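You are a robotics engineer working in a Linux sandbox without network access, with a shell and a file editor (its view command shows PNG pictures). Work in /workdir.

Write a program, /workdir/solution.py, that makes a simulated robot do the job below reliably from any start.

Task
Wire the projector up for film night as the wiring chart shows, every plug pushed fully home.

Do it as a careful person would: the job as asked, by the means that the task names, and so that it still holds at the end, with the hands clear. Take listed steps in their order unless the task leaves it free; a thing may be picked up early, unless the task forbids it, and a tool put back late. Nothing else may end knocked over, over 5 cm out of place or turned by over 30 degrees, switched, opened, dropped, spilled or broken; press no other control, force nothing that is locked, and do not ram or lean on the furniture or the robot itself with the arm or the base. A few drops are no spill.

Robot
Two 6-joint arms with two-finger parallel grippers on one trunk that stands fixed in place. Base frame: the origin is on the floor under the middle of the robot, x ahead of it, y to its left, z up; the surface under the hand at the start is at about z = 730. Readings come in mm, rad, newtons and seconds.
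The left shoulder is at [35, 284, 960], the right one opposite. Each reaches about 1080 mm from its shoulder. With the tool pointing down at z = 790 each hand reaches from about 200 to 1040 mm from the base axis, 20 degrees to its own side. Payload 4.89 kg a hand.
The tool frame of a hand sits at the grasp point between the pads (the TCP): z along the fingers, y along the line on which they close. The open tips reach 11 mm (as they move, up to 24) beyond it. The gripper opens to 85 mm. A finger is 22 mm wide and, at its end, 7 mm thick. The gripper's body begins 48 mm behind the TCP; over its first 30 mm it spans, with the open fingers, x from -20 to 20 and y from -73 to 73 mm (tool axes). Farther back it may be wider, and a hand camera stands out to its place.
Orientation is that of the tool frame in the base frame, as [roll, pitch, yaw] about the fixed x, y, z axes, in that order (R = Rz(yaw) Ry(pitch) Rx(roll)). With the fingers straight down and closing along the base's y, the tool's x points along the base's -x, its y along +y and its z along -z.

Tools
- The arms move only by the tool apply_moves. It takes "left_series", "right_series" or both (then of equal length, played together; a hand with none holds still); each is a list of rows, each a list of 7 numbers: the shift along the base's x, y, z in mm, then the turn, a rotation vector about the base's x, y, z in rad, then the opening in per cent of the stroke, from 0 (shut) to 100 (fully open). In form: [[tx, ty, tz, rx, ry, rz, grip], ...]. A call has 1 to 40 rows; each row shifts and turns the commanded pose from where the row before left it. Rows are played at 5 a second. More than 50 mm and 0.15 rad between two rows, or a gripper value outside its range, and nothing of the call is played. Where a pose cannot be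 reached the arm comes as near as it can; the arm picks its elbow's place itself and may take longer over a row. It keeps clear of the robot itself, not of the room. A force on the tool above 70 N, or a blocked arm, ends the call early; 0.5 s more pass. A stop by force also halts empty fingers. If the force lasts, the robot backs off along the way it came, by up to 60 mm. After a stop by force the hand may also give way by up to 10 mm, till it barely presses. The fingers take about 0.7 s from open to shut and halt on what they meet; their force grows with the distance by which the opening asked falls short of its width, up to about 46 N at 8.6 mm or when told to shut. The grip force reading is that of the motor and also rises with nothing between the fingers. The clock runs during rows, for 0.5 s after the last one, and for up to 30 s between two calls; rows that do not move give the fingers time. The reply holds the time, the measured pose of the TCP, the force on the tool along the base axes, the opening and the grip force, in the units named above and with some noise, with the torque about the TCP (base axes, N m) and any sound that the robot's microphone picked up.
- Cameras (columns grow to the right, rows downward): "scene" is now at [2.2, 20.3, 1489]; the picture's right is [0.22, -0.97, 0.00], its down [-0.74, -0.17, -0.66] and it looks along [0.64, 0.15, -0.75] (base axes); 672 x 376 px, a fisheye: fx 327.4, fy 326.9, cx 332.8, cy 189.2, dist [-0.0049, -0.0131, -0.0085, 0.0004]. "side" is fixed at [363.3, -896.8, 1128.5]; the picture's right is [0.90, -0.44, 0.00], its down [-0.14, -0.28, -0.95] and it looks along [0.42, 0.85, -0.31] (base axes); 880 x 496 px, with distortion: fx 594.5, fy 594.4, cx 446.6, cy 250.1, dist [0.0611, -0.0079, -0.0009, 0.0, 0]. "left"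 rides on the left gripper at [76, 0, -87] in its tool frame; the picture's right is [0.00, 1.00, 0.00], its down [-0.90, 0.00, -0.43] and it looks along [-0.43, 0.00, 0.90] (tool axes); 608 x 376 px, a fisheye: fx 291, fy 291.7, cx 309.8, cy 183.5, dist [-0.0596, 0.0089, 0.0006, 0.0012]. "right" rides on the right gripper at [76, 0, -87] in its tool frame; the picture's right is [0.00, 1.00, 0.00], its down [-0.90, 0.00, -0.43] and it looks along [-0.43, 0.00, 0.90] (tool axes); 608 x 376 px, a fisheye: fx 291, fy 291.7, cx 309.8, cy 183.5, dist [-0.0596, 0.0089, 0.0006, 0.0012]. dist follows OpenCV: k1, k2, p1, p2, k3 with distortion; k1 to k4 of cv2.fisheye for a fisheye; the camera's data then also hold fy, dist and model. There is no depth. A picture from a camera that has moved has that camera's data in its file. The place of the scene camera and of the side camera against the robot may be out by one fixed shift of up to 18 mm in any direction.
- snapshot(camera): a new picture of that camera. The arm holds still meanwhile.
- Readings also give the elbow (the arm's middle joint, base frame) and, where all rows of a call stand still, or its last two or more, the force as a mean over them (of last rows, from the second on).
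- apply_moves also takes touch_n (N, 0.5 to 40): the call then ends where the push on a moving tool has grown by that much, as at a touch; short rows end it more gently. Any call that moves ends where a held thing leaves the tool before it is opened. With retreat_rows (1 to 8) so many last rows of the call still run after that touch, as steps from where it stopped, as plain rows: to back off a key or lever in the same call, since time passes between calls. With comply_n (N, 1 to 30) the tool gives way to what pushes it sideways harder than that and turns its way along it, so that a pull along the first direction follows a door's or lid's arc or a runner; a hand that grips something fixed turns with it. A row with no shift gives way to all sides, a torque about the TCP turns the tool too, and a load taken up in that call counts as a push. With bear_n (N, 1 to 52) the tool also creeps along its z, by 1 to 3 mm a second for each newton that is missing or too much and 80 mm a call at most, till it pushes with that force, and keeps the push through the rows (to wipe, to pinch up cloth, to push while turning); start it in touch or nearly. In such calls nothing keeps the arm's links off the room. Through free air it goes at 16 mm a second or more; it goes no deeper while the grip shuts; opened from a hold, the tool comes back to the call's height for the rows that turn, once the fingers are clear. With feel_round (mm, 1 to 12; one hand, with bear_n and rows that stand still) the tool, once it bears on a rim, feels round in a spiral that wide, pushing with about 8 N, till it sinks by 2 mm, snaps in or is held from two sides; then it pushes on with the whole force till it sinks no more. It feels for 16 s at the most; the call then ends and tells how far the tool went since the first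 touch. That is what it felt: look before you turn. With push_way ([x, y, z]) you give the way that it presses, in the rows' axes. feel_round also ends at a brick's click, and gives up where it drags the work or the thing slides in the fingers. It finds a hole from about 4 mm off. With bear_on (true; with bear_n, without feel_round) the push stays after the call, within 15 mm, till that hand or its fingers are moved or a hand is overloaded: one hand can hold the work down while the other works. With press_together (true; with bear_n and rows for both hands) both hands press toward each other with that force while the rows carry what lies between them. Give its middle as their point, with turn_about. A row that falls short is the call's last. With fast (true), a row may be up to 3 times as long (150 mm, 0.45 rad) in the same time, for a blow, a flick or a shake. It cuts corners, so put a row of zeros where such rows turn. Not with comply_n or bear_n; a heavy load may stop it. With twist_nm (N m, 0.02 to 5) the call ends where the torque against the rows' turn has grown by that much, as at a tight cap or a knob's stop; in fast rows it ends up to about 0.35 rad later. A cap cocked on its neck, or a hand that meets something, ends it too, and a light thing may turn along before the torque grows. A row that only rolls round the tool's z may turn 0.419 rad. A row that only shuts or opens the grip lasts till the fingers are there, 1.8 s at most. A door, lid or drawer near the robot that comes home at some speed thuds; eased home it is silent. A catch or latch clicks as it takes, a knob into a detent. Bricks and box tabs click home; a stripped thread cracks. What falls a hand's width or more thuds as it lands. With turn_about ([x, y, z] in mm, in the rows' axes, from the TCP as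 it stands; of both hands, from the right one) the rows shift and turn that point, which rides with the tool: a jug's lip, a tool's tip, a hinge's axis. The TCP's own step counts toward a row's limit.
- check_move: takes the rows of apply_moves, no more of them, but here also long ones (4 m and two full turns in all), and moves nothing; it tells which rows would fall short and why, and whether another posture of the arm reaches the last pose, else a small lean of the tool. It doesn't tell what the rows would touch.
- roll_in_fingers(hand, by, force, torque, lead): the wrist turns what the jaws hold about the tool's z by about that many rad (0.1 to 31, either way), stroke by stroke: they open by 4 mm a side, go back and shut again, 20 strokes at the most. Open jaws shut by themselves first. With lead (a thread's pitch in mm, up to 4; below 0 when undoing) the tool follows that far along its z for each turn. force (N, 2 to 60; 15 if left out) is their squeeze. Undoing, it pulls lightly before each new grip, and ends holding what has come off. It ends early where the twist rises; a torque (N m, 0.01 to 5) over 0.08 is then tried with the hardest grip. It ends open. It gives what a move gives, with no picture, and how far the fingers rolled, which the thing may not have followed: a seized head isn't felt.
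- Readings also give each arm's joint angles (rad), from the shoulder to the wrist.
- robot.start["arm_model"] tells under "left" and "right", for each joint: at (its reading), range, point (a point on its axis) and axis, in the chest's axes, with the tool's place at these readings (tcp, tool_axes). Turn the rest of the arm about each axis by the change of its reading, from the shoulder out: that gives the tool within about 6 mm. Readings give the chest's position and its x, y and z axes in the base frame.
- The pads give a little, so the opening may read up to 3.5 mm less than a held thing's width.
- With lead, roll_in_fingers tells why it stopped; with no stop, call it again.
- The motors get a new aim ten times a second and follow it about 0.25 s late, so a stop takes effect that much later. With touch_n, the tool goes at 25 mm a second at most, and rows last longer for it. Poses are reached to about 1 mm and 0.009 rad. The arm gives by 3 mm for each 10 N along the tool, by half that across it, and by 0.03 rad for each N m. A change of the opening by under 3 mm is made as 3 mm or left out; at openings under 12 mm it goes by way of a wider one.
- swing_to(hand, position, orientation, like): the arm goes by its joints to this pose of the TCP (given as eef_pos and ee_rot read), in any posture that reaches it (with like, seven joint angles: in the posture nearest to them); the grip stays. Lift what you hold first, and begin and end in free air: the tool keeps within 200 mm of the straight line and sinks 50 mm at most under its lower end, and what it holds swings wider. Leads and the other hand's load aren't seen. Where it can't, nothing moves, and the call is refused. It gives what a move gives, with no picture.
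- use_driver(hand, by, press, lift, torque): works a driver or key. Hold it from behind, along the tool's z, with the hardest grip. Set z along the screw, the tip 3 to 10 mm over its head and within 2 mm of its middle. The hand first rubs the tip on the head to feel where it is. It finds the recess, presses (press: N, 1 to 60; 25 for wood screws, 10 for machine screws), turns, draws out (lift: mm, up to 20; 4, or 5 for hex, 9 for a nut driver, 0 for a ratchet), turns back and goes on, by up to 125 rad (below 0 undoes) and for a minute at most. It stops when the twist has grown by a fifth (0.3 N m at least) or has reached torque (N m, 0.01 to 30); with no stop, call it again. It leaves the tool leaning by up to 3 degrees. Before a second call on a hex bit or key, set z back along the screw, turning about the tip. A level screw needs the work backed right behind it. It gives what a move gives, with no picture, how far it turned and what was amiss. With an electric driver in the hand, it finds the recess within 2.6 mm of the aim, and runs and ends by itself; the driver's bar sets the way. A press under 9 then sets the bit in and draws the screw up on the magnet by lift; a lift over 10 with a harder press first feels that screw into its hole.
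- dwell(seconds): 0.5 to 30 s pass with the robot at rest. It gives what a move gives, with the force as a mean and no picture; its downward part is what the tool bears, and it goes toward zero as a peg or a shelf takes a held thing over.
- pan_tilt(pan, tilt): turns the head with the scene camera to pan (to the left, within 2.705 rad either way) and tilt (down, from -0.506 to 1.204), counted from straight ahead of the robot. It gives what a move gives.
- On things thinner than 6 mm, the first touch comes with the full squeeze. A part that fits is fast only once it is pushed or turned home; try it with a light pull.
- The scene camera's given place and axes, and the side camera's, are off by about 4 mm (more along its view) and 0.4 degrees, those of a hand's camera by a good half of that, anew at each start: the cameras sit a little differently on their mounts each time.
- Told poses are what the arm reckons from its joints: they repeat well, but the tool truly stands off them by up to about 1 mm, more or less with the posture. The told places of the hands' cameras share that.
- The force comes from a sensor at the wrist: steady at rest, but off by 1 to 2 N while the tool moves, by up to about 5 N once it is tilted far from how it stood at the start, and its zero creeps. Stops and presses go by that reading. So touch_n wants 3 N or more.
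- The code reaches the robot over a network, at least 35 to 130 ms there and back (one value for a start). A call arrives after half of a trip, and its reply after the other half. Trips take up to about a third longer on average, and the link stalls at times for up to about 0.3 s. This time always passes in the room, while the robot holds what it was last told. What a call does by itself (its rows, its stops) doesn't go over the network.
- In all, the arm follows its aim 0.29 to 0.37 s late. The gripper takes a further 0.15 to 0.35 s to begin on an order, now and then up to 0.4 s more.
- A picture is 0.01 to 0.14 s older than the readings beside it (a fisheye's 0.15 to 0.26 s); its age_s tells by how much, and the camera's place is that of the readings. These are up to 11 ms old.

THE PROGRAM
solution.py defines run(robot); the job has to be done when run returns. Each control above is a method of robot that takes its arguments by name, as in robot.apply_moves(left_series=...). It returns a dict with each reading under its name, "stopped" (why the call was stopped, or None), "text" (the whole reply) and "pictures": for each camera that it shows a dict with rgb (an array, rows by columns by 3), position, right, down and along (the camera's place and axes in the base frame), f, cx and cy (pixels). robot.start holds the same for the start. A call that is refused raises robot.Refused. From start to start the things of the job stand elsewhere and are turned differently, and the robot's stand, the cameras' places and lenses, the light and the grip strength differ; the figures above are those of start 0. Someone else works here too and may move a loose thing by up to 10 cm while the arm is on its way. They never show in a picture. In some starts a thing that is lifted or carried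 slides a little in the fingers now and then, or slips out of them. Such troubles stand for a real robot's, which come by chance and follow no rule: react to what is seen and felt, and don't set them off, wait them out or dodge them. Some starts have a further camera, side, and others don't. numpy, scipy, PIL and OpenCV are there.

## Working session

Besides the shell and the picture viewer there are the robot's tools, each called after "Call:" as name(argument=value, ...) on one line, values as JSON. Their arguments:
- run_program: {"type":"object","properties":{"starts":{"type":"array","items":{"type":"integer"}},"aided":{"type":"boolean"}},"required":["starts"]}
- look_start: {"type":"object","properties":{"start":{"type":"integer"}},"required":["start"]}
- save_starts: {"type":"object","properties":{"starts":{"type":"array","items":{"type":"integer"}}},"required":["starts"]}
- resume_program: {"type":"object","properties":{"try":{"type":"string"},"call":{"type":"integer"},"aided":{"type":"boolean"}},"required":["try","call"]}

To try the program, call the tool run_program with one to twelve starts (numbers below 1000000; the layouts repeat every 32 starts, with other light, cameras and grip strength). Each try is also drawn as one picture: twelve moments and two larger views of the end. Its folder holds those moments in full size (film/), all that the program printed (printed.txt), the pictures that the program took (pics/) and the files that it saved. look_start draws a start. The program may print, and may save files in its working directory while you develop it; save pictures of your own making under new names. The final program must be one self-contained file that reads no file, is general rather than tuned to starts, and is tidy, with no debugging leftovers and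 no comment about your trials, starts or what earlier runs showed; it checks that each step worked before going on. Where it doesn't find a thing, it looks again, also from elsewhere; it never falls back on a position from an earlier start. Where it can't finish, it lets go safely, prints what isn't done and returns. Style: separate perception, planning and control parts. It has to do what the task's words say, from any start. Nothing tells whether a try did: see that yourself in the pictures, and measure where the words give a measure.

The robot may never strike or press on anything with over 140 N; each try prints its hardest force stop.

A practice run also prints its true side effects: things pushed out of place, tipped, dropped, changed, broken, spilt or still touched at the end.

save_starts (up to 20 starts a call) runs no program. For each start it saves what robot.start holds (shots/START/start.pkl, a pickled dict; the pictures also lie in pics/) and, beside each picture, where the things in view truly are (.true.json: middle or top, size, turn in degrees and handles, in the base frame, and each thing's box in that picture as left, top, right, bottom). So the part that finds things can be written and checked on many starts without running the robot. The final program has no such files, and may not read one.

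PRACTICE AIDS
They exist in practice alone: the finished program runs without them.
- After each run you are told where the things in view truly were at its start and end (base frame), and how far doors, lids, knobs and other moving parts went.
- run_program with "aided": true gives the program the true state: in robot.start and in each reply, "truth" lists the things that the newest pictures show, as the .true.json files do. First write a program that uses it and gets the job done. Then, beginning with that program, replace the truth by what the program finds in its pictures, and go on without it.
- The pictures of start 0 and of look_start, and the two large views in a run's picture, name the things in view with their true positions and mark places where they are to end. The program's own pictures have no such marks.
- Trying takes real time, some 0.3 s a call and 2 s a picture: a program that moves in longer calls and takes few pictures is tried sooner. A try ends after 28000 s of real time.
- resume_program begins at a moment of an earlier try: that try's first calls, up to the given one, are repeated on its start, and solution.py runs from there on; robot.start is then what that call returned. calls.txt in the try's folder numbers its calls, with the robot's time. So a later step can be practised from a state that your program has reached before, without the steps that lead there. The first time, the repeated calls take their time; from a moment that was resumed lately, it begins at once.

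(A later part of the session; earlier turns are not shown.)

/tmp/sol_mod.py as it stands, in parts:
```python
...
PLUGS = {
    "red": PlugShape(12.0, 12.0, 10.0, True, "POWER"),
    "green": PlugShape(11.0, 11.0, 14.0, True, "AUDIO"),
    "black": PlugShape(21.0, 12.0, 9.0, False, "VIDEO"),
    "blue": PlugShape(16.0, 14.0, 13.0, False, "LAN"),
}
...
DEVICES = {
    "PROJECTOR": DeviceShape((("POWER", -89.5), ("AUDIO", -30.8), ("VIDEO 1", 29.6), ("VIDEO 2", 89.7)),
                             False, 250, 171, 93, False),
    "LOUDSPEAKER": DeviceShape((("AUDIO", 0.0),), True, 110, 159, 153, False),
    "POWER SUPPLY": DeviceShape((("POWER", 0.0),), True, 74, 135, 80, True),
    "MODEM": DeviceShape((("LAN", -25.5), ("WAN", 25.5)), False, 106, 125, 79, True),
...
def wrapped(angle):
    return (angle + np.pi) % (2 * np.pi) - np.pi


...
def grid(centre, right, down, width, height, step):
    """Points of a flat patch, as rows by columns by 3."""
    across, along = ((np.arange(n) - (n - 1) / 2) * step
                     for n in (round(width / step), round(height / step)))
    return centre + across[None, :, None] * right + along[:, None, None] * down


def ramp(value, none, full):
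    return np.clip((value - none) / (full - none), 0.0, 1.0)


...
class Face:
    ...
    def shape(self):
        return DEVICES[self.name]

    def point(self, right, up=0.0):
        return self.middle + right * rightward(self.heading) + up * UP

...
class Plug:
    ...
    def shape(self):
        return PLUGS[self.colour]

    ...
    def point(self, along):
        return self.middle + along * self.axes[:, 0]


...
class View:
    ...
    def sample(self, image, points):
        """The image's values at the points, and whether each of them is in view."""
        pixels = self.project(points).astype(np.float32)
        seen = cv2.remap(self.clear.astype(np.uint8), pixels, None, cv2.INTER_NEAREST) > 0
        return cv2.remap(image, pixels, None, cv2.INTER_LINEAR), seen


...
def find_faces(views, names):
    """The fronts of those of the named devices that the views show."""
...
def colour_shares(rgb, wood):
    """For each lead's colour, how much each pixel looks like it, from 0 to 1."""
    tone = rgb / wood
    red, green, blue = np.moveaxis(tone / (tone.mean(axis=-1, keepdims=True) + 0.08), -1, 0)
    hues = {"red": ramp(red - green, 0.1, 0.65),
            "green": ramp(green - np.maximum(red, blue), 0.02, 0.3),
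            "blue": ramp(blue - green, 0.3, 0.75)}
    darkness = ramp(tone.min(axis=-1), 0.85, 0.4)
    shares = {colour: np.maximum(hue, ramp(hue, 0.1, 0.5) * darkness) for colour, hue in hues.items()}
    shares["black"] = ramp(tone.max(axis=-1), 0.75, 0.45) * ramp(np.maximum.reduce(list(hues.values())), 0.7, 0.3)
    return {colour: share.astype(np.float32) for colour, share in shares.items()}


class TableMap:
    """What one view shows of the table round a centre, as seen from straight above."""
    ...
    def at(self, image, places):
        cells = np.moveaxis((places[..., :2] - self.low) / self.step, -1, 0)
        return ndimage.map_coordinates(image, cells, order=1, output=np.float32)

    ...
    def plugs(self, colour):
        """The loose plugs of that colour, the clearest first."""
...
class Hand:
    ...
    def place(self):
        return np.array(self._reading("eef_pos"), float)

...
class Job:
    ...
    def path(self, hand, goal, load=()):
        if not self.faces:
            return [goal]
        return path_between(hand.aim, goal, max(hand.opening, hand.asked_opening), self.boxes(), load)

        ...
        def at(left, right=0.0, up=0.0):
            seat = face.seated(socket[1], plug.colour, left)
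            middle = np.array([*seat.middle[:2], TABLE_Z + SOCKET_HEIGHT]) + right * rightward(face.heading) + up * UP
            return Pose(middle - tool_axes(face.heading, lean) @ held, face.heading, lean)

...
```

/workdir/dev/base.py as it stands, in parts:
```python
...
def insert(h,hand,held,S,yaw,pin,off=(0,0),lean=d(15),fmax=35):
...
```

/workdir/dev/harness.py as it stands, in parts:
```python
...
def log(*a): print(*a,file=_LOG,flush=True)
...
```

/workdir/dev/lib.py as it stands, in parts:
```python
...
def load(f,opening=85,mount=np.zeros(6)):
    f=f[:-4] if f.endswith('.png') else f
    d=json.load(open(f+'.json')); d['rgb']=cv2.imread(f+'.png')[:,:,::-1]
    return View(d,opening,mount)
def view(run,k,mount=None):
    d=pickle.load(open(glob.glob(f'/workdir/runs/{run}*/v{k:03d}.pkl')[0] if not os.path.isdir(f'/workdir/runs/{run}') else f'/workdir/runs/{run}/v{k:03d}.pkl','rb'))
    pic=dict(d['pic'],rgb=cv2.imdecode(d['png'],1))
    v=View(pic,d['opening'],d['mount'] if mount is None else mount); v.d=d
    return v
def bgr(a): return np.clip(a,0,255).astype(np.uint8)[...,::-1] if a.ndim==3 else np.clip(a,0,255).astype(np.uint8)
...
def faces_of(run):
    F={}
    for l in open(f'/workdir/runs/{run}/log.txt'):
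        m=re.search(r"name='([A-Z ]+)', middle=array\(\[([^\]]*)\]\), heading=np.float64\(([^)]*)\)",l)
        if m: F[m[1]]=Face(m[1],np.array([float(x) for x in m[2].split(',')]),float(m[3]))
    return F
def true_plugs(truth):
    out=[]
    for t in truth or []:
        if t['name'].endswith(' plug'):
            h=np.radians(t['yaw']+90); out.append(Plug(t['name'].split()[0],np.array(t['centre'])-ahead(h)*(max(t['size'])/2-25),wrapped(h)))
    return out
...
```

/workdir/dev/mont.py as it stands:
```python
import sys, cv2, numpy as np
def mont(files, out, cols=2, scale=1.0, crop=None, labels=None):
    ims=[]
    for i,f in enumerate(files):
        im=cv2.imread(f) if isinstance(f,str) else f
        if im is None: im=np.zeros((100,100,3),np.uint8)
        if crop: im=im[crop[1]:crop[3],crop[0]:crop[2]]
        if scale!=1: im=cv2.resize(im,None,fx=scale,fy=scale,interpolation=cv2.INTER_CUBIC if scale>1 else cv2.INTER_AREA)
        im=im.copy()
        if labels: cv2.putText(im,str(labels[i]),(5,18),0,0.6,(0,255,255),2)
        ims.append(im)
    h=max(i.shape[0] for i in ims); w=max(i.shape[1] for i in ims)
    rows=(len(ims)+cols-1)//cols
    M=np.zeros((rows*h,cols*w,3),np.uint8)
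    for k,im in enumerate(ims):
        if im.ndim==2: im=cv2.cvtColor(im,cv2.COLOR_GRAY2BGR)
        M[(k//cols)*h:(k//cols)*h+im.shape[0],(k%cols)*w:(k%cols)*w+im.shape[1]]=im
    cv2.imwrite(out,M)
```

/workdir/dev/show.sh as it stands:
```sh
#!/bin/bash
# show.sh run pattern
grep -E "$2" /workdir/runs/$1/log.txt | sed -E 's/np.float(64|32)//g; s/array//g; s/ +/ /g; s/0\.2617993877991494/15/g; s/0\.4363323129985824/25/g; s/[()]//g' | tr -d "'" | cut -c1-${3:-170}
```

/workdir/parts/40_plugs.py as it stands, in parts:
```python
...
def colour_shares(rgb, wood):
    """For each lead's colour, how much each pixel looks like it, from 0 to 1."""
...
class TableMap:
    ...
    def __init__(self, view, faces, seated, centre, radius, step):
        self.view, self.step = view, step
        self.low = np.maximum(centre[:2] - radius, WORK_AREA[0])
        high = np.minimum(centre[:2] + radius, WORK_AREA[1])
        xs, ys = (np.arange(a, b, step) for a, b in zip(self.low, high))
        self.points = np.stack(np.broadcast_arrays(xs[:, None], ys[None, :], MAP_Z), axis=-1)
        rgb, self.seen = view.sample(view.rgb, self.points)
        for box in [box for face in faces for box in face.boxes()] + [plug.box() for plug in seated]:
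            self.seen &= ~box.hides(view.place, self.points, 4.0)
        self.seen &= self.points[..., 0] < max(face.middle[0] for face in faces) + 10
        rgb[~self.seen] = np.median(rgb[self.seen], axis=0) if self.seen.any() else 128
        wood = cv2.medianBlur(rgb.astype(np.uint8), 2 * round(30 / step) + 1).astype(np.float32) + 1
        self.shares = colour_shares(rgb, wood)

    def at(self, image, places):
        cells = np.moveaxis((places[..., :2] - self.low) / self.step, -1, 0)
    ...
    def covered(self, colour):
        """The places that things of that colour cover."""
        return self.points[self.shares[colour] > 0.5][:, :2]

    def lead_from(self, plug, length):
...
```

```bash
cd /workdir; cat > /tmp/t3.py <<'E'
import sys; sys.path.insert(0,'/workdir/dev')
from lib import *
for s in (0,2,4,6,11,14,20,31):
    run=f'009_start{s}'
    last={}
    for f in sorted(glob.glob(f'/workdir/runs/{run}/v*.pkl')):
        d=pickle.load(open(f,'rb'))
        for t in d['truth'] or []:
            if t['name'] in('projector','loudspeaker') :
                key=(tuple(t['centre'][:2]),t['yaw'])
                o=last.get(t['name'])
                if o is None or np.hypot(*(np.array(o[0])-key[0]))>2.5 or abs(o[1]-key[1])>1:
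                    print(s,f[-8:-4],t['name'],key); last[t['name']]=key
E
python /tmp/t3.py; cat runs/009_start31/calls.txt | tail -3
```

```text
0 v000 loudspeaker ((916.0, 280.0), -86.0)
0 v000 projector ((962.0, -64.0), -91.0)
2 v000 loudspeaker ((947.0, 299.0), -90.0)
2 v000 projector ((933.0, -57.0), -86.0)
2 v112 loudspeaker ((883.0, 301.0), -29.0)
2 v112 projector ((867.0, -71.0), -58.0)
4 v000 loudspeaker ((935.0, 283.0), -80.0)
4 v000 projector ((933.0, -51.0), -85.0)
6 v000 loudspeaker ((955.0, 293.0), -87.0)
6 v000 projector ((944.0, -65.0), -92.0)
6 v087 loudspeaker ((958.0, 294.0), -87.0)
11 v000 loudspeaker ((918.0, 359.0), -75.0)
11 v000 projector ((959.0, 0.0), -88.0)
14 v000 loudspeaker ((911.0, 342.0), -98.0)
14 v000 projector ((935.0, -16.0), -91.0)
20 v000 loudspeaker ((929.0, 341.0), -99.0)
20 v000 projector ((938.0, 1.0), -83.0)
31 v000 loudspeaker ((925.0, 359.0), -89.0)
31 v000 projector ((955.0, -10.0), -89.0)
374 646.6 s apply_moves
375 646.7 s snapshot
376 652.0 s apply_moves
```

```bash
cd /workdir; cat > /tmp/t4.py <<'E'
import sys,re
def tr(run,key):
    cur=None
    for l in open(f'/workdir/runs/{run}/log.txt'):
        if l.startswith('  TRY'): cur=(run[4:]+' '+key+': ') if re.search(key,re.sub(r"[()',]",'',l)) else None
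        elif l.startswith('    in') and cur:
            n=[float(x) for x in re.findall(r'-?\d+\.?\d*',l.split("['")[0])]
            if n[0]>0: cur+=f"{n[0]:.1f}:{-n[3]:.0f}/{n[4]:.0f},{n[5]:.0f}{'*' if 'snap' in l else ''} "
        elif l.startswith('  RESULT') and cur: print(cur); cur=None
tr('009_start6','green'); tr('009_start2','red|blue|black'); tr('009_start4','red');tr('009_start20','black');tr('009_start0','black')
E
python /tmp/t4.py
cat > /tmp/t5.py <<'E'
import sys; sys.path.insert(0,'/workdir/dev')
from lib import *
ims=[bgr(view('009_start11',k).rgb) for k in (0,7)]+[cv2.imread(f'/workdir/shots/{s}/pics/000_left.png') for s in (11,14)]
cv2.imwrite('/workdir/view/a.png',np.vstack([np.hstack(ims[:2]),np.hstack([cv2.resize(i,(608,376)) for i in ims[2:]])]))
E
python /tmp/t5.py
```

```text
start6 green: 1.2:-1/-0,-0 2.1:-0/-1,0 2.5:1/-0,0 3.3:2/0,0 4.0:4/-1,1 4.4:5/-1,1 5.0:8/-0,1 6.7:5/-0,0 7.3:5/-1,0 7.3:10/0,1 7.5:13/1,2 7.6:13/1,2 7.9:15/2,2 9.7:15/-1,1 10.2:15/-1,1 11.8:15/-0,1 11.8:15/-0,1 13.1:16/2,0 13.1:19/3,1 13.0:22/3,2 13.6:23/3,1 13.7:25/4,2 13.7:27/5,3 14.8:28/6,3 15.9:28/6,3 17.2:28/6,2 
start2 red|blue|black: 0.5:0/0,0 1.3:0/-1,0 2.1:1/-1,0 2.8:2/-1,0 3.6:4/-1,0 4.4:4/-1,0 4.7:5/-0,0 5.4:7/-1,1 5.9:8/-0,1 6.1:9/-0,1 7.9:8/-1,0 8.8:8/-0,0 9.8:8/-1,0* 
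start2 red|blue|black: 0.5:-0/0,0 1.8:0/-1,1 2.2:2/-1,1 3.2:3/-1,1 3.6:5/-2,1 4.1:7/0,1 4.5:9/-0,2 4.8:10/0,2 5.6:11/-0,3 5.8:13/-0,3 6.6:16/2,4 6.8:18/2,4 6.9:20/1,4 7.0:21/1,4 10.6:16/2,3* 
start2 red|blue|black: 0.9:0/0,-0 2.1:-0/0,0 3.0:-0/0,0 3.9:1/1,0 4.6:2/1,0 4.8:3/-0,0 5.4:5/-0,1 5.9:7/1,0 6.6:11/0,1 6.6:12/0,1 6.9:14/-0,2 7.6:14/-0,2 7.8:17/-1,3 8.9:18/1,4 8.9:19/1,3 9.0:24/1,4 9.0:24/1,4 12.7:19/-0,2* 
start2 red|blue|black: 1.1:-0/0,0 2.0:0/-0,0 3.1:-0/0,0 4.1:-0/0,0 4.7:-0/0,1 5.5:1/-1,1 6.1:2/1,1 6.3:3/-0,1 6.9:5/1,1 9.3:3/1,-0 9.3:3/1,-0 10.1:6/1,-0 10.3:8/1,0 10.9:9/1,1 11.9:11/0,1 12.0:14/-0,2 12.0:14/-0,2 14.0:14/-1,2 14.1:18/-2,3 14.5:20/-1,4 14.5:20/-1,4 14.6:26/-2,4 15.0:28/-4,4* 
start4 red: 0.5:0/-0,0 1.4:0/-0,-0 2.2:1/-1,0 2.6:2/-1,1 3.8:3/-3,2 3.8:3/-3,2 4.8:7/-3,4 4.8:10/-3,3 5.6:11/-2,4 5.6:11/-2,4 5.6:16/-1,4 7.2:15/-0,4 7.2:16/-1,4 9.0:14/-0,3 9.0:17/1,3 11.6:13/2,2 11.6:18/3,4 13.6:14/3,3 
start4 red: 0.5:0/-0,0 1.5:0/0,1 2.7:0/-0,0 3.6:0/-0,0 3.8:3/-0,1 3.9:7/0,2 3.8:10/1,2 3.9:14/1,3 3.8:17/2,3 3.9:20/2,4 3.8:23/2,4 3.8:23/2,4 4.3:25/2,4 4.8:26/2,2 5.4:27/2,2 6.4:29/2,1 7.1:29/2,-0 7.5:29/2,-0 8.8:30/3,-2 8.8:30/3,-2 10.4:30/3,-3 11.3:30/3,-3 12.1:31/3,-3 12.6:31/3,-5 13.5:31/3,-5 
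start20 black: 0.9:-0/1,0 1.6:0/0,0 2.9:0/-0,-0 3.3:1/0,-0 4.1:3/0,1 4.8:5/0,0 5.2:7/0,1 5.9:10/1,0 6.0:12/1,1 6.7:12/1,1 6.8:14/1,1 7.9:14/-2,1 8.0:17/0,2 8.0:21/-2,3 11.5:12/-1,0* 
start0 black: 0.6:-0/-0,0 1.4:1/-0,-2 1.9:2/-0,-0 2.8:5/0,0 3.3:6/-1,0 3.5:8/0,1 4.3:9/-0,1 4.5:11/-0,1 5.1:12/-0,2 5.2:14/-1,2 6.2:15/-1,2 6.2:18/-1,2 6.2:21/-2,3 10.1:13/-0,1* 
start0 black: 0.1:0/-0,-0 0.6:2/-1,-0 1.0:3/1,-0 1.8:5/1,0 2.1:7/0,0 2.7:10/-0,1 2.8:11/-0,1 3.9:11/-2,2 4.3:13/-2,2 4.9:14/-1,2 4.9:17/-2,3 6.4:16/-3,3 6.9:17/-4,3 10.4:8/-2,1* 
```

View /workdir/view/a.png

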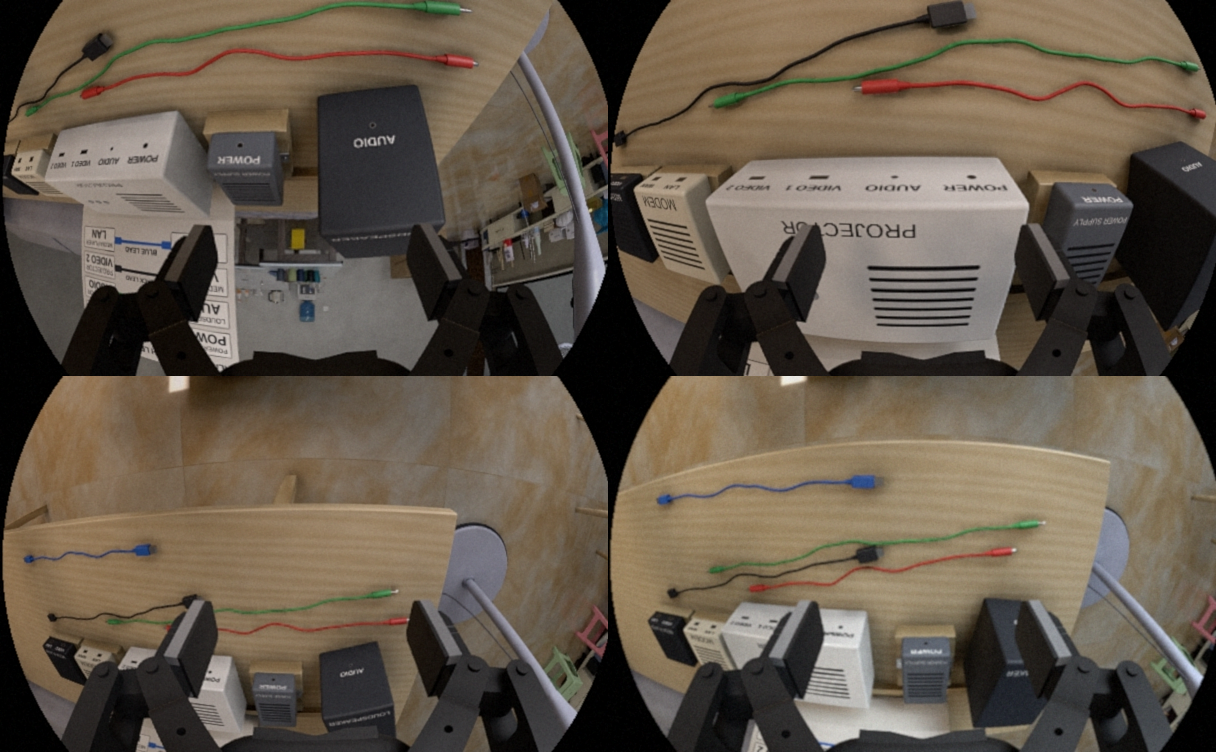

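```bash
cd /workdir; cat > /tmp/t6.py <<'E'
import sys; sys.path.insert(0,'/workdir/dev')
from lib import *
names=set()
for s in range(32):
    T={}
    for f in glob.glob(f'/workdir/shots/{s}/pics/*.true.json'):
        for t in json.load(open(f))['things']: T[t['name']]=t; names.add(t['name'])
    o=f'{s:2d} '
    for n in ('projector','loudspeaker'):
        t=T.get(n)
        if t:
            a=np.radians(t['yaw']+90); w,d=t['size'][:2]
            o+=f"{n[:4]} c{t['centre'][0]:.0f},{t['centre'][1]:.0f} yaw{t['yaw']+90:.0f} rear{t['centre'][0]+d/2*np.cos(a)+w/2*abs(np.sin(a)):.0f} | "
    print(o)
print(names)
E
python /tmp/t6.py; for r in 0 2 4 6 11 14 20 31; do echo -n "$r "; dev/show.sh 009_start$r ' socket' 50 | tr '\n' ';' | cut -c1-200; echo; done
```

```text
 0 loud c916,280 yaw4 rear999 | 
 1 
 2 
 3 
 4 
 5 loud c927,294 yaw-10 rear1015 | 
 6 
 7 
 8 
 9 
10 
11 loud c918,359 yaw15 rear1009 | 
12 
13 loud c940,366 yaw10 rear1028 | 
14 proj c935,-16 yaw-1 rear1023 | loud c911,342 yaw-8 rear997 | 
15 loud c919,272 yaw18 rear1012 | 
16 
17 
18 loud c909,256 yaw8 rear995 | 
19 loud c935,355 yaw26 rear1031 | 
20 proj c938,1 yaw7 rear1038 | loud c929,341 yaw-9 rear1016 | 
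21 loud c934,193 yaw14 rear1024 | 
22 
23 
24 loud c919,279 yaw2 rear1000 | 
25 loud c953,352 yaw-1 rear1033 | 
26 loud c929,242 yaw-8 rear1015 | 
27 loud c919,288 yaw12 rear1008 | 
28 
29 loud c910,304 yaw4 rear993 | 
30 
31 
{'projector', 'green plug', 'black lead', 'black plug', 'blue plug', 'green lead', 'red lead', 'blue lead', 'loudspeaker', 'red plug'}
0  socket [ 877.26, -398. , 782.2 ], [-2.99, -0.48, ; socket [ 874.46, -151.54, 781.71], [-0.67, -0.12,;

2  socket [842.48, 28.16, 781.96], [ 0.77, 0.35, -0.; socket [879.36, 155.73, 782.58], [-0.08, 0.04, -0; socket [ 876.18, -397.87, 783.73], [-3.35, 0.25, ; socket [845.41, -31.18, 782.47], [-0.82, -0.76

4  socket [838.27, 33.02, 780.6 ], [-1.7 , 0.37, -2.; socket [ 877.29, -397.29, 783.84], [-2.74, 0.03, ; socket [ 853.85, -143.6 , 783.1 ], [2.99, 2.11, 2; socket [876.44, 156.41, 781.5 ], [-1.58, -0.03

6  socket [ 876.21, -397.51, 783.49], [-3.31, -0.02,; socket [873.42, 288.94, 780.96], [ 0.69, 0.12, -0;

11  socket [ 876.27, -346.47, 783.3 ], [-1.84, 0.06, ;

14  socket [878.08, 204.34, 781.85], [-0.2 , -0.6 , -; socket [ 875.83, -349.02, 783.91], [-2.41, -0.25,;

20  socket [ 877.07, -347.53, 783.72], [-2.2 , -0.38,;

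31  socket [866.8 , 79.2 , 779.82], [-1.31, -0.51, -2; socket [876.67, 204.99, 780.59], [-0.48, -0.42, -; socket [ 877.39, -347.28, 783.42], [-3.07, -0.01,;
```

```bash
cd /workdir; cat > /tmp/t5.py <<'E'
import sys; sys.path.insert(0,'/workdir/dev')
from lib import *
out=[]
for run,k in (('009_start11',0),('009_start6',0),('009_start0',3),('009_start14',0)):
    v=view(run,k)
    c=v.place
    pts=grid(np.array([1000,c[1]-30 if k==0 else c[1]-60,730.]),np.array([0,-1.,0]),np.array([-1.,0,0]),400,300,0.7)
    im,seen=v.sample(v.rgb,pts); im=bgr(im).copy()
    for x in (1000,1020,1040,1060,1080):
        r=int((pts[0,0,0]-x)/0.7); cv2.line(im,(0,r),(25,r),(0,255,255),1); cv2.putText(im,str(x),(28,r+4),0,0.35,(0,255,255),1)
        for cc in range(100,570,60): cv2.line(im,(cc,r),(cc+4,r),(0,0,255),1)
    out.append(im)
cv2.imwrite('/workdir/view/a.png',np.vstack([np.hstack(out[:2]),np.hstack(out[2:])]))
E
python /tmp/t5.py
```

```text
(no output)
```

View /workdir/view/a.png

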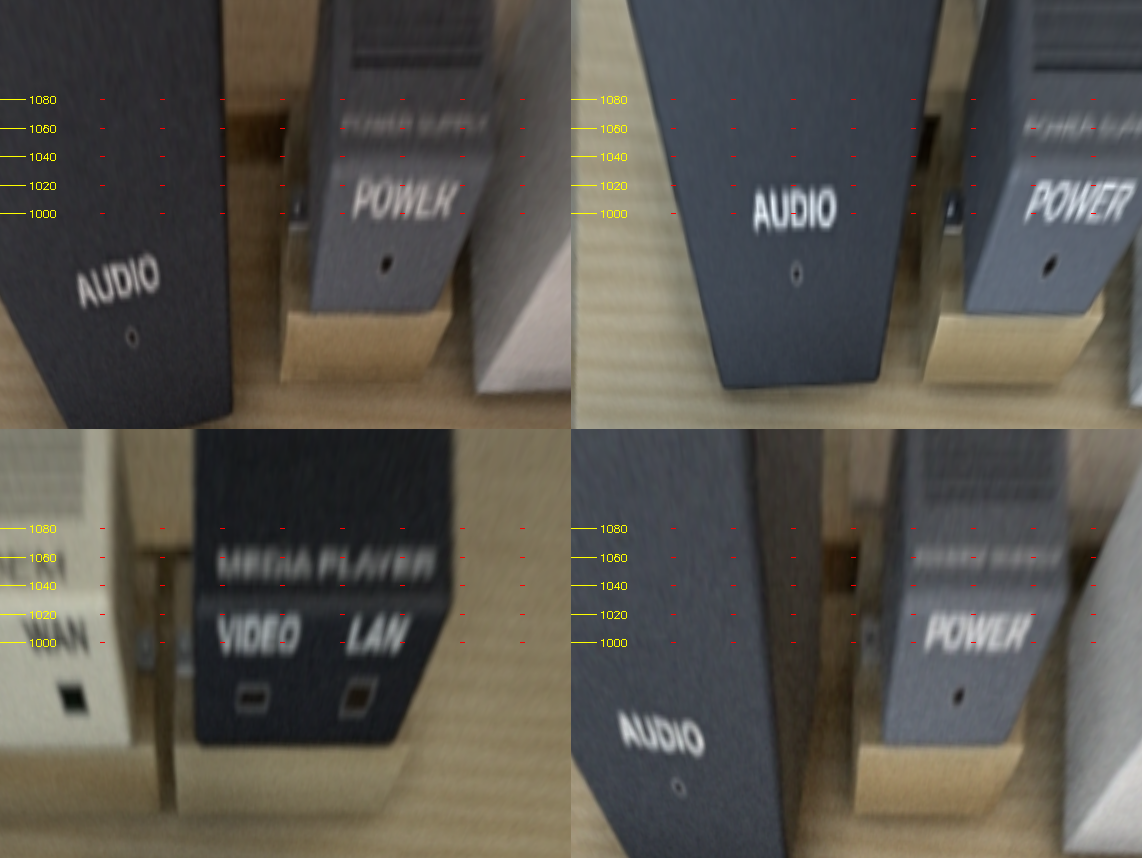

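```bash
cd /workdir; cat > /tmp/t7.py <<'E'
import sys; sys.path.insert(0,'/workdir/dev')
from lib import *
def closes(run):
    L=open(f'/workdir/runs/{run}/log.txt').read().split('\n'); out=[]
    for i,l in enumerate(L):
        if l.startswith('  close') and 'TRUE' in l:
            k=int(L[i-1].split()[-1]); m=re.search(r"'TRUE', array\(\[([^\]]*)\]",l)
            out.append((k,np.array([float(x) for x in m[1].split(',')])))
    return out
if __name__=='__main__':
  tiles=[]
  for s in (0,4,6,11,14,20,31):
    run=f'009_start{s}'; C=closes(run)
    for k,c in [C[len(C)//3],C[-1]]:
        v=view(run,k)
        pts=grid(np.array([c[0],c[1],736.]),np.array([0,-1.,0]),np.array([-1.,0,0]),240,240,0.8)
        rgb,seen=v.sample(v.rgb,pts); rgb[~seen]=np.median(rgb[seen],axis=0)
        wood=cv2.medianBlur(rgb.astype(np.uint8),77).astype(np.float32)+1
        t=rgb/wood
        sl=(slice(75,225),slice(75,225))
        a=bgr(rgb)[sl]
        b=bgr(255*np.dstack([t.min(-1)<0.3,t.min(-1)<0.38,t.min(-1)<0.46]).astype(np.float32))[sl]
        r=t[...,2]/(t[...,0]+0.05)
        c_=bgr(255*np.dstack([(r>1.4)&(t.min(-1)<0.6),(r>1.2)&(t.min(-1)<0.6),(r>1.05)&(t.min(-1)<0.6)]).astype(np.float32))[sl]
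        tiles.append(np.hstack([a,b,c_]))
  tiles.append(tiles[0]*0)
  cv2.imwrite('/workdir/view/a.png',np.vstack([np.hstack(tiles[i:i+3]) for i in range(0,15,3)]))
E
python /tmp/t7.py
```

```text
(no output)
```

View /workdir/view/a.png

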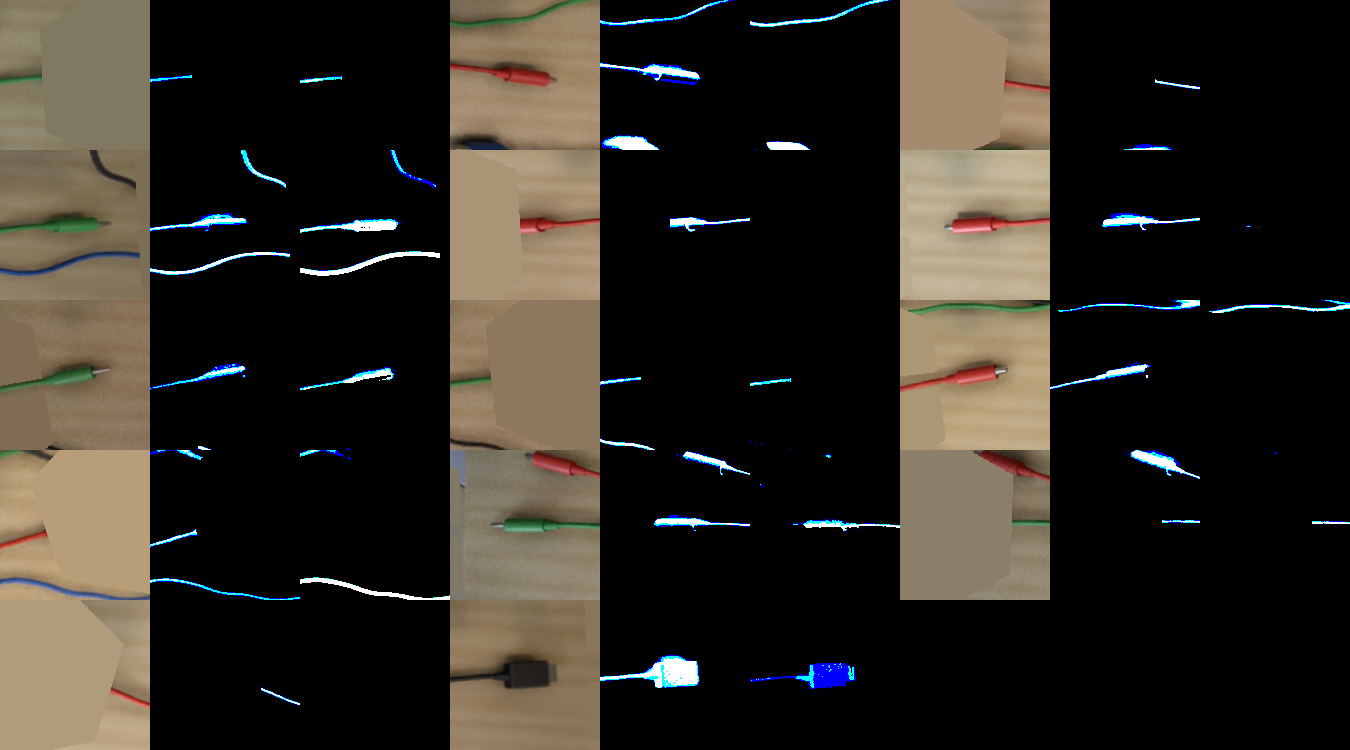

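```bash
cd /workdir; cat > /tmp/t8.py <<'E'
import sys; sys.path.insert(0,'/workdir/dev'); sys.path.insert(0,'/tmp')
from lib import *
import sol_mod
from t7 import closes
def allfaces(run):
    F=faces_of(run); p=F['PROJECTOR']
    v=[view(run,k,view(run,12 if k%2==0 else 20).d['mount'] if 0 else None) for k in range(4)]
    return list(find_faces(v,list(DEVICES)).values())
if not os.path.exists('/tmp/cases.pkl'):
    cases=[]
    for s in (0,2,4,6,11,14,20,31):
        run=f'009_start{s}'; F=allfaces(run)
        L=open(f'/workdir/runs/{run}/log.txt').read().split('\n')
        for k,c in closes(run): cases.append((run,k,c,F,'close'))
        sv=[i for i,l in enumerate(L) if l.startswith('survey')]
        for i in sv[:1]+sv[len(sv)//2:len(sv)//2+1]+sv[-2:-1]:
            ks=[int(l.split()[-1]) for l in L[:i] if ' snap ' in l and l.startswith('#') and 'view' in l][-3:]
            for k in ks: cases.append((run,k,None,F,'survey'))
    pickle.dump(cases,open('/tmp/cases.pkl','wb'))
cases=pickle.load(open('/tmp/cases.pkl','rb'))
from collections import defaultdict
E=defaultdict(list); FP=defaultdict(list); MISS=defaultdict(list)
for run,k,c,F,kind in cases:
    v=view(run,k); T=true_plugs(v.d['truth'])
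    seated=[t for t in T if t.middle[2]>765]; loose=[t for t in T if t.middle[2]<745]
    M=TableMap(v,F,seated,c,170,0.8) if kind=='close' else TableMap(v,F,seated,np.array([780.,v.place[1]]),310,1.25)
    for col in PLUGS:
        if kind=='close' and not any(t.colour==col and np.linalg.norm(t.middle-c)<5 for t in loose): continue
        P=M.plugs(col)
        for t in loose:
            if t.colour!=col or (kind=='close' and np.linalg.norm(t.middle-c)>5): continue
            if min(M.at(M.seen.astype(np.float32),np.array([t.point(x) for x in (-30,-15,0,15,25)])))<0.9: continue
            if kind=='survey' and abs(t.middle[1]-v.place[1])>200: continue
            m=[p for p in P if np.linalg.norm((p.middle-t.middle)[:2])<12 and abs(wrapped(p.heading-t.heading))<0.5]
            if m: e=(m[0].middle-t.middle)@t.axes; E[kind,col].append([e[0],e[1],np.degrees(wrapped(m[0].heading-t.heading)),m[0].score])
            else: MISS[kind,col].append((run[9:],k))
        for p in P:
            if all(np.linalg.norm((p.middle-t.middle)[:2])>20 for t in T if t.colour==col) and (kind=='survey' or np.linalg.norm(p.middle-c)<40): FP[kind,col].append((run[9:],k,round(p.score,2)))
for key in sorted(E):
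    a=np.array(E[key]); print(key,len(a),'mean',a.mean(0),'sd',a.std(0)[:3],'max',abs(a).max(0)[:3],'minscore %.2f'%a[:,3].min(),'miss',MISS[key][:5],'FP',len(FP[key]),sorted(FP[key],key=lambda x:-x[2])[:3])
E
python /tmp/t8.py
python - <<'E'
p='/workdir/parts/40_plugs.py'; s=open(p).read()
s=s.replace('''    shares["black"] = ramp(tone.max(axis=-1), 0.75, 0.45) * ramp(np.maximum.reduce(list(hues.values())), 0.7, 0.3)
''','''    unlike_shadow = ramp(tone[..., 2] / (tone[..., 0] + 0.05), 0.88, 1.05)
    shares["black"] = (ramp(tone.max(axis=-1), 0.8, 0.5) * unlike_shadow
                       * ramp(np.maximum.reduce(list(hues.values())), 0.7, 0.3))
''')
open(p,'w').write(s)
E
python /tmp/t8.py | grep black
```

```text
('close', 'black') 18 mean [ 0.23 -0.33 -0.72  0.83] sd [1.45 1.43 1.28] max [2.97 3.37 4.  ] minscore 0.71 miss [] FP 0 []
('close', 'blue') 23 mean [ 0.66 -0.41 -0.48  0.99] sd [1.41 0.62 0.71] max [3.7  1.48 2.  ] minscore 0.90 miss [] FP 0 []
('close', 'green') 30 mean [0.02 0.05 0.17 0.91] sd [0.94 0.89 1.63] max [1.96 3.   6.  ] minscore 0.70 miss [] FP 2 [('11', 62, 0.73), ('0', 108, 0.61)]
('close', 'red') 64 mean [ 0.09  0.32 -0.42  0.96] sd [1.16 1.13 1.28] max [2.16 2.54 4.  ] minscore 0.87 miss [('6', 42), ('6', 46), ('6', 50), ('6', 54), ('6', 56)] FP 3 [('0', 93, 0.72), ('0', 86, 0.71), ('14', 39, 0.63)]
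('survey', 'black') 32 mean [-0.11 -0.26  0.41  0.82] sd [1.08 1.22 1.66] max [2.46 2.49 4.  ] minscore 0.70 miss [] FP 4 [('2', 131, 0.68), ('2', 133, 0.64), ('2', 133, 0.54)]
('survey', 'blue') 50 mean [-0.25 -0.18 -0.12  0.87] sd [1.54 1.03 1.19] max [6.12 2.08 4.  ] minscore 0.71 miss [] FP 1 [('2', 133, 0.52)]
('survey', 'green') 53 mean [-0.65  0.26  0.28  0.77] sd [1.46 0.97 1.29] max [4.88 2.3  3.  ] minscore 0.55 miss [] FP 15 [('2', 84, 0.66), ('2', 132, 0.58), ('31', 118, 0.57)]
('survey', 'red') 31 mean [-0.01  0.4   0.16  0.93] sd [1.02 1.02 1.17] max [2.26 2.27 2.  ] minscore 0.86 miss [('6', 65), ('6', 67), ('6', 67), ('6', 106), ('6', 108)] FP 20 [('6', 66, 0.61), ('6', 22, 0.6), ('6', 65, 0.59)]
('close', 'black') 18 mean [ 1.74 -0.8  -0.28  0.78] sd [3.08 1.09 1.91] max [7.12 4.5  7.  ] minscore 0.60 miss [] FP 0 []
('survey', 'black') 28 mean [1.81 0.09 0.54 0.62] sd [3.6  2.65 5.23] max [ 9.48  7.48 15.  ] minscore 0.50 miss [('0', 21), ('11', 22), ('20', 21), ('31', 117)] FP 0 []
```

```bash
cd /workdir; python - <<'E'
p='/workdir/parts/40_plugs.py'; s=open(p).read()
s=s.replace('''    unlike_shadow = ramp(tone[..., 2] / (tone[..., 0] + 0.05), 0.88, 1.05)
    shares["black"] = (ramp(tone.max(axis=-1), 0.8, 0.5) * unlike_shadow
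                       * ramp(np.maximum.reduce(list(hues.values())), 0.7, 0.3))
''','''    shares["black"] = ramp(tone.max(axis=-1), 0.75, 0.45) * ramp(np.maximum.reduce(list(hues.values())), 0.7, 0.3)
''')
s=s.replace('''        self.shares = colour_shares(rgb, wood)
''','''        self.shares = colour_shares(rgb, wood)
        self.wood_hued = rgb[..., 2] / wood[..., 2] < 1.02 * (rgb[..., 0] / wood[..., 0] + 0.05)
''')
s=s.replace('''        """The places that things of that colour cover."""
        return self.points[self.shares[colour] > 0.5][:, :2]
''','''        """The places that things of that colour cover; the other things' shadows do not count as black."""
        covered = self.shares[colour] > 0.5
        if colour == "black":
            coloured = np.maximum.reduce([self.shares[other] for other in PLUGS if other != colour]) > 0.5
            gap = ndimage.distance_transform_edt(~coloured) * self.step
            covered &= (gap > 2.0) & ~(self.wood_hued & (gap < 12.0))
        return self.points[covered][:, :2]
''')
open(p,'w').write(s)
E
cat > /tmp/t9.py <<'E'
import sys; sys.path.insert(0,'/workdir/dev')
from lib import *
cases=pickle.load(open('/tmp/cases.pkl','rb'))
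def tile(run,k,c,F,kind):
    v=view(run,k); T=true_plugs(v.d['truth']); seated=[t for t in T if t.middle[2]>765]
    M=TableMap(v,F,seated,c,170,0.8)
    im=bgr(v.sample(v.rgb,M.points)[0]).copy(); im[~M.seen]//=2
    im2=im.copy()
    for col,b in (('black',(255,255,0)),('red',(0,0,255)),('green',(0,255,0)),('blue',(255,0,0))):
        q=np.round((M.covered(col)-M.low)/M.step).astype(int); im2[q[:,0],q[:,1]]=b
    i,j=np.round((c[:2]-M.low)/M.step).astype(int)
    f=lambda a: np.pad(a,((110,110),(110,110),(0,0)))[i:i+220,j:j+220][::-1,::-1]
    return np.hstack([f(im),f(im2)])
sel=[c for c in cases if c[4]=='close']
pick=[c for c in sel if c[0]=='009_start6' and c[1] in(42,)]+sel[3::17][:11]
t=[tile(*c) for c in pick]
cv2.imwrite('/workdir/view/a.png',np.vstack([np.hstack(t[i:i+3]) for i in range(0,12,3)]))
E
python /tmp/t9.py
```

```text
(no output)
```

View /workdir/view/a.png

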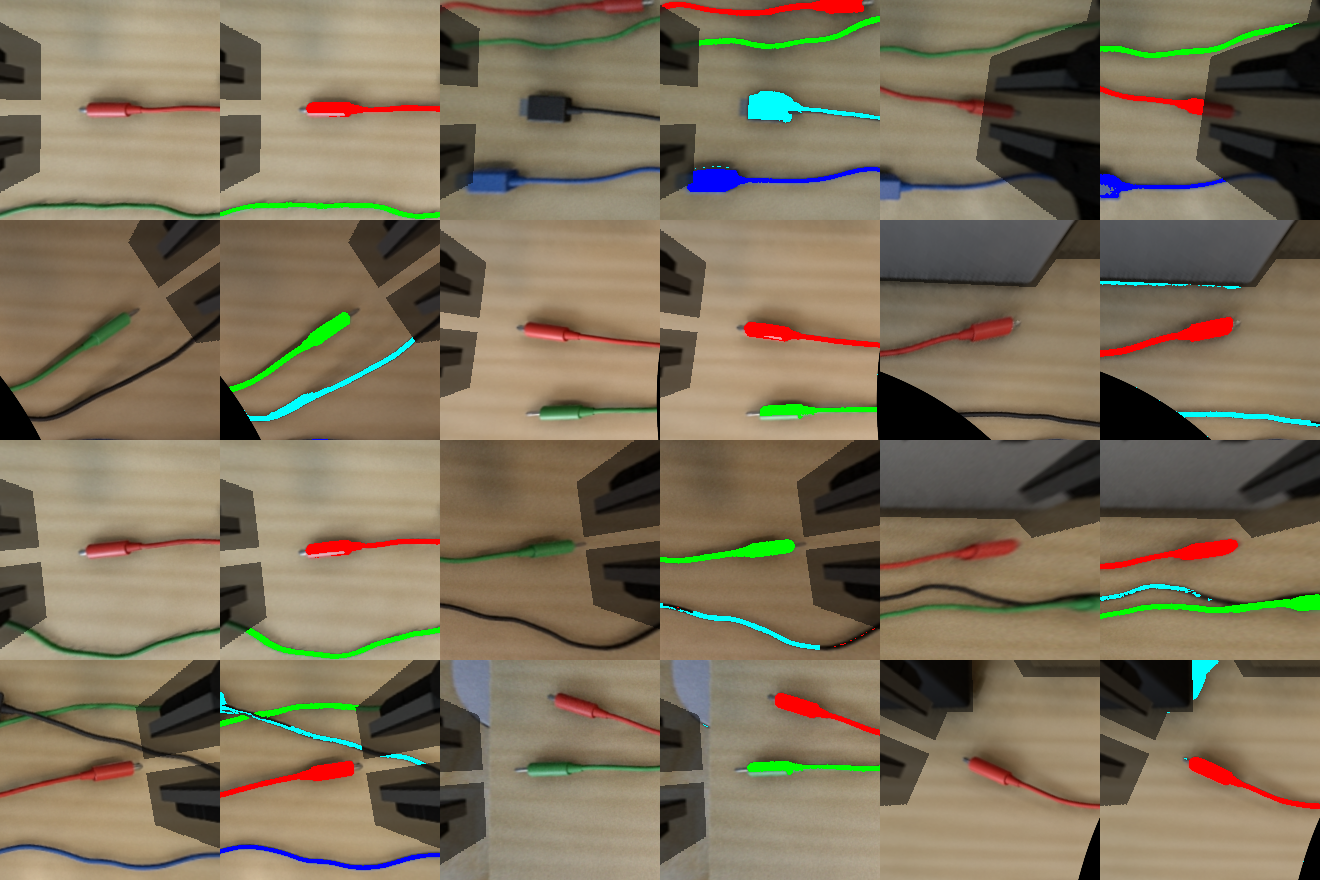

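```bash
cd /workdir; cat > /tmp/t10.py <<'E'
import sys; sys.path.insert(0,'/workdir/dev')
from lib import *
cases=pickle.load(open('/tmp/cases.pkl','rb'))
for run,k,c,F,kind in cases:
    if run=='009_start6' and k in (42,):
        v=view(run,k); print([t for t in v.d['truth'] if t['name']=='red plug'])
        M=TableMap(v,F,[],c,170,0.8); print([(p.middle,np.degrees(p.heading),p.score) for p in M.plugs('red')])
E
python /tmp/t10.py
```

```text
[{'name': 'red plug', 'centre': [759.0, 95.0, 736.0], 'size': [12.0, 12.0, 50.0], 'yaw': -180.0, 'tilt': 90, 'foot_top_z': [730.0, 742.0]}, {'name': 'red plug', 'centre': [706.0, -128.0, 736.0], 'size': [12.0, 12.0, 50.0], 'yaw': -173.0, 'tilt': 90, 'foot_top_z': [729.0, 743.0]}]
[(array([757.9,  94.4, 736. ]), np.float64(91.99999999999997), 0.8908562719954976)]
```

```bash
cd /workdir; cat > /tmp/t11.py <<'E'
import sys; sys.path.insert(0,'/workdir/dev')
from lib import *
out=[]
for s in (11,14,21):
    v=load(f'/workdir/shots/{s}/pics/000_left.png')
    row=[]
    for z,span in ((730,900),(0,1800)):
        pts=grid(np.array([850,450.,z]),np.array([0,-1.,0]),np.array([-1.,0,0]),span,span,span/400)
        im=bgr(v.sample(v.rgb,pts)[0]).copy()
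        px=lambda x,y:(int(200-(y-450)*400/span),int(200-(x-850)*400/span))
        for y in range(200,1300,100 if z else 200):
            cv2.putText(im,str(y),(px(0,y)[0]-10,392),0,0.33,(0,255,255),1)
            for x in range(400,1600,100 if z else 200): cv2.circle(im,px(x,y),1,(0,0,255),-1); cv2.putText(im,str(x),(368,px(x,0)[1]+4),0,0.33,(0,255,255),1)
        row.append(im)
    out.append(np.vstack(row)); print(v.place)
cv2.imwrite('/workdir/view/a.png',np.hstack(out))
E
python /tmp/t11.py
```

```text
[ 481.   269.6 1121.3]
[ 575.5  192.5 1117.4]
[ 562.6  151.7 1118.4]
```

View /workdir/view/a.png

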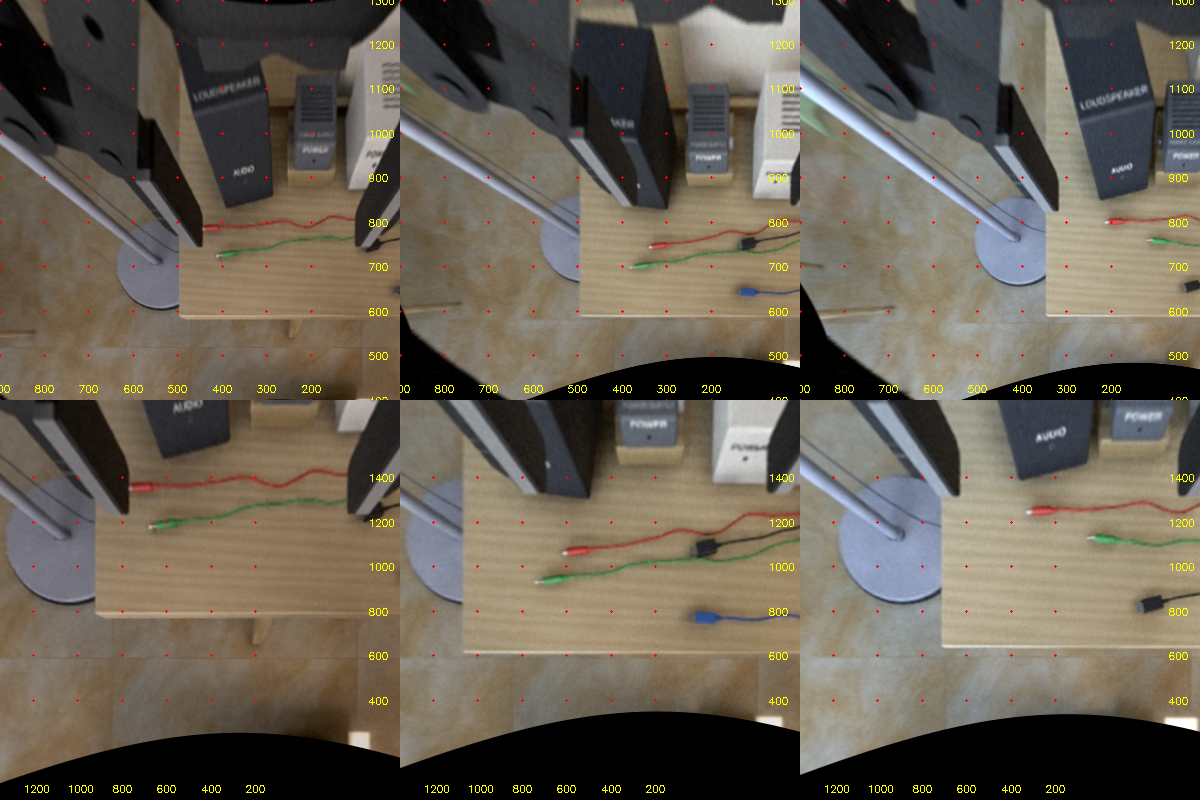

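```bash
cd /workdir; cat >> dev/lib.py <<'E'

def survey_views(run):
    """For each survey: its three view numbers and the event lines before it."""
    L=open(f'/workdir/runs/{run}/log.txt').read().split('\n'); out=[]; ks=[]; ev=[]
    for l in L:
        if l.startswith('#') and ' snap ' in l and 'view' in l: ks.append(int(l.split()[-1]))
        elif l.startswith(('CHOSEN','  RESULT')): ev.append(l)
        elif l.startswith('survey'): out.append((ks[-3:],ev)); ev=[]
    return out
def panorama(run,ks,step=2.0,text=''):
    V=[view(run,k) for k in ks]; mid=np.mean([v.place[1] for v in V])
    pts=grid(np.array([765,mid-25,733.]),np.array([0,-1.,0]),np.array([-1.,0,0]),1160,380,step)
    best=np.full(pts.shape[:2],1e9); im=np.zeros(pts.shape,np.float32)
    for v in V:
        rgb,seen=v.sample(v.rgb,pts); rgb*=150/np.median(rgb[seen]); d=abs(pts[...,1]-v.place[1])+1e3*~seen
        im[d<best]=rgb[d<best]; best=np.minimum(best,d)
    im=bgr(im).copy(); cv2.putText(im,text,(3,im.shape[0]-4),0,0.4,(0,255,255),1); return im
def sheet(ims,cols,path='/workdir/view/a.png'):
    ims=list(ims)+[ims[0]*0]*(-len(ims)%cols)
    cv2.imwrite(path,np.vstack([np.hstack(ims[i:i+cols]) for i in range(0,len(ims),cols)]))
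E
cat > /tmp/t12.py <<'E'
import sys; sys.path.insert(0,'/workdir/dev')
from lib import *
ims=[]
for run in ('009_start2','009_start4'):
    S=survey_views(run)
    for i,(ks,ev) in enumerate(S):
        r=[e for e in ev if 'RESULT' in e]
        if (r or i==0) and len(ims)<12: ims.append(panorama(run,ks,2.0,run[4:]+' '+(r[0][9:45] if r else '')))
sheet(ims,2)
E
python /tmp/t12.py
```

```text
(no output)
```

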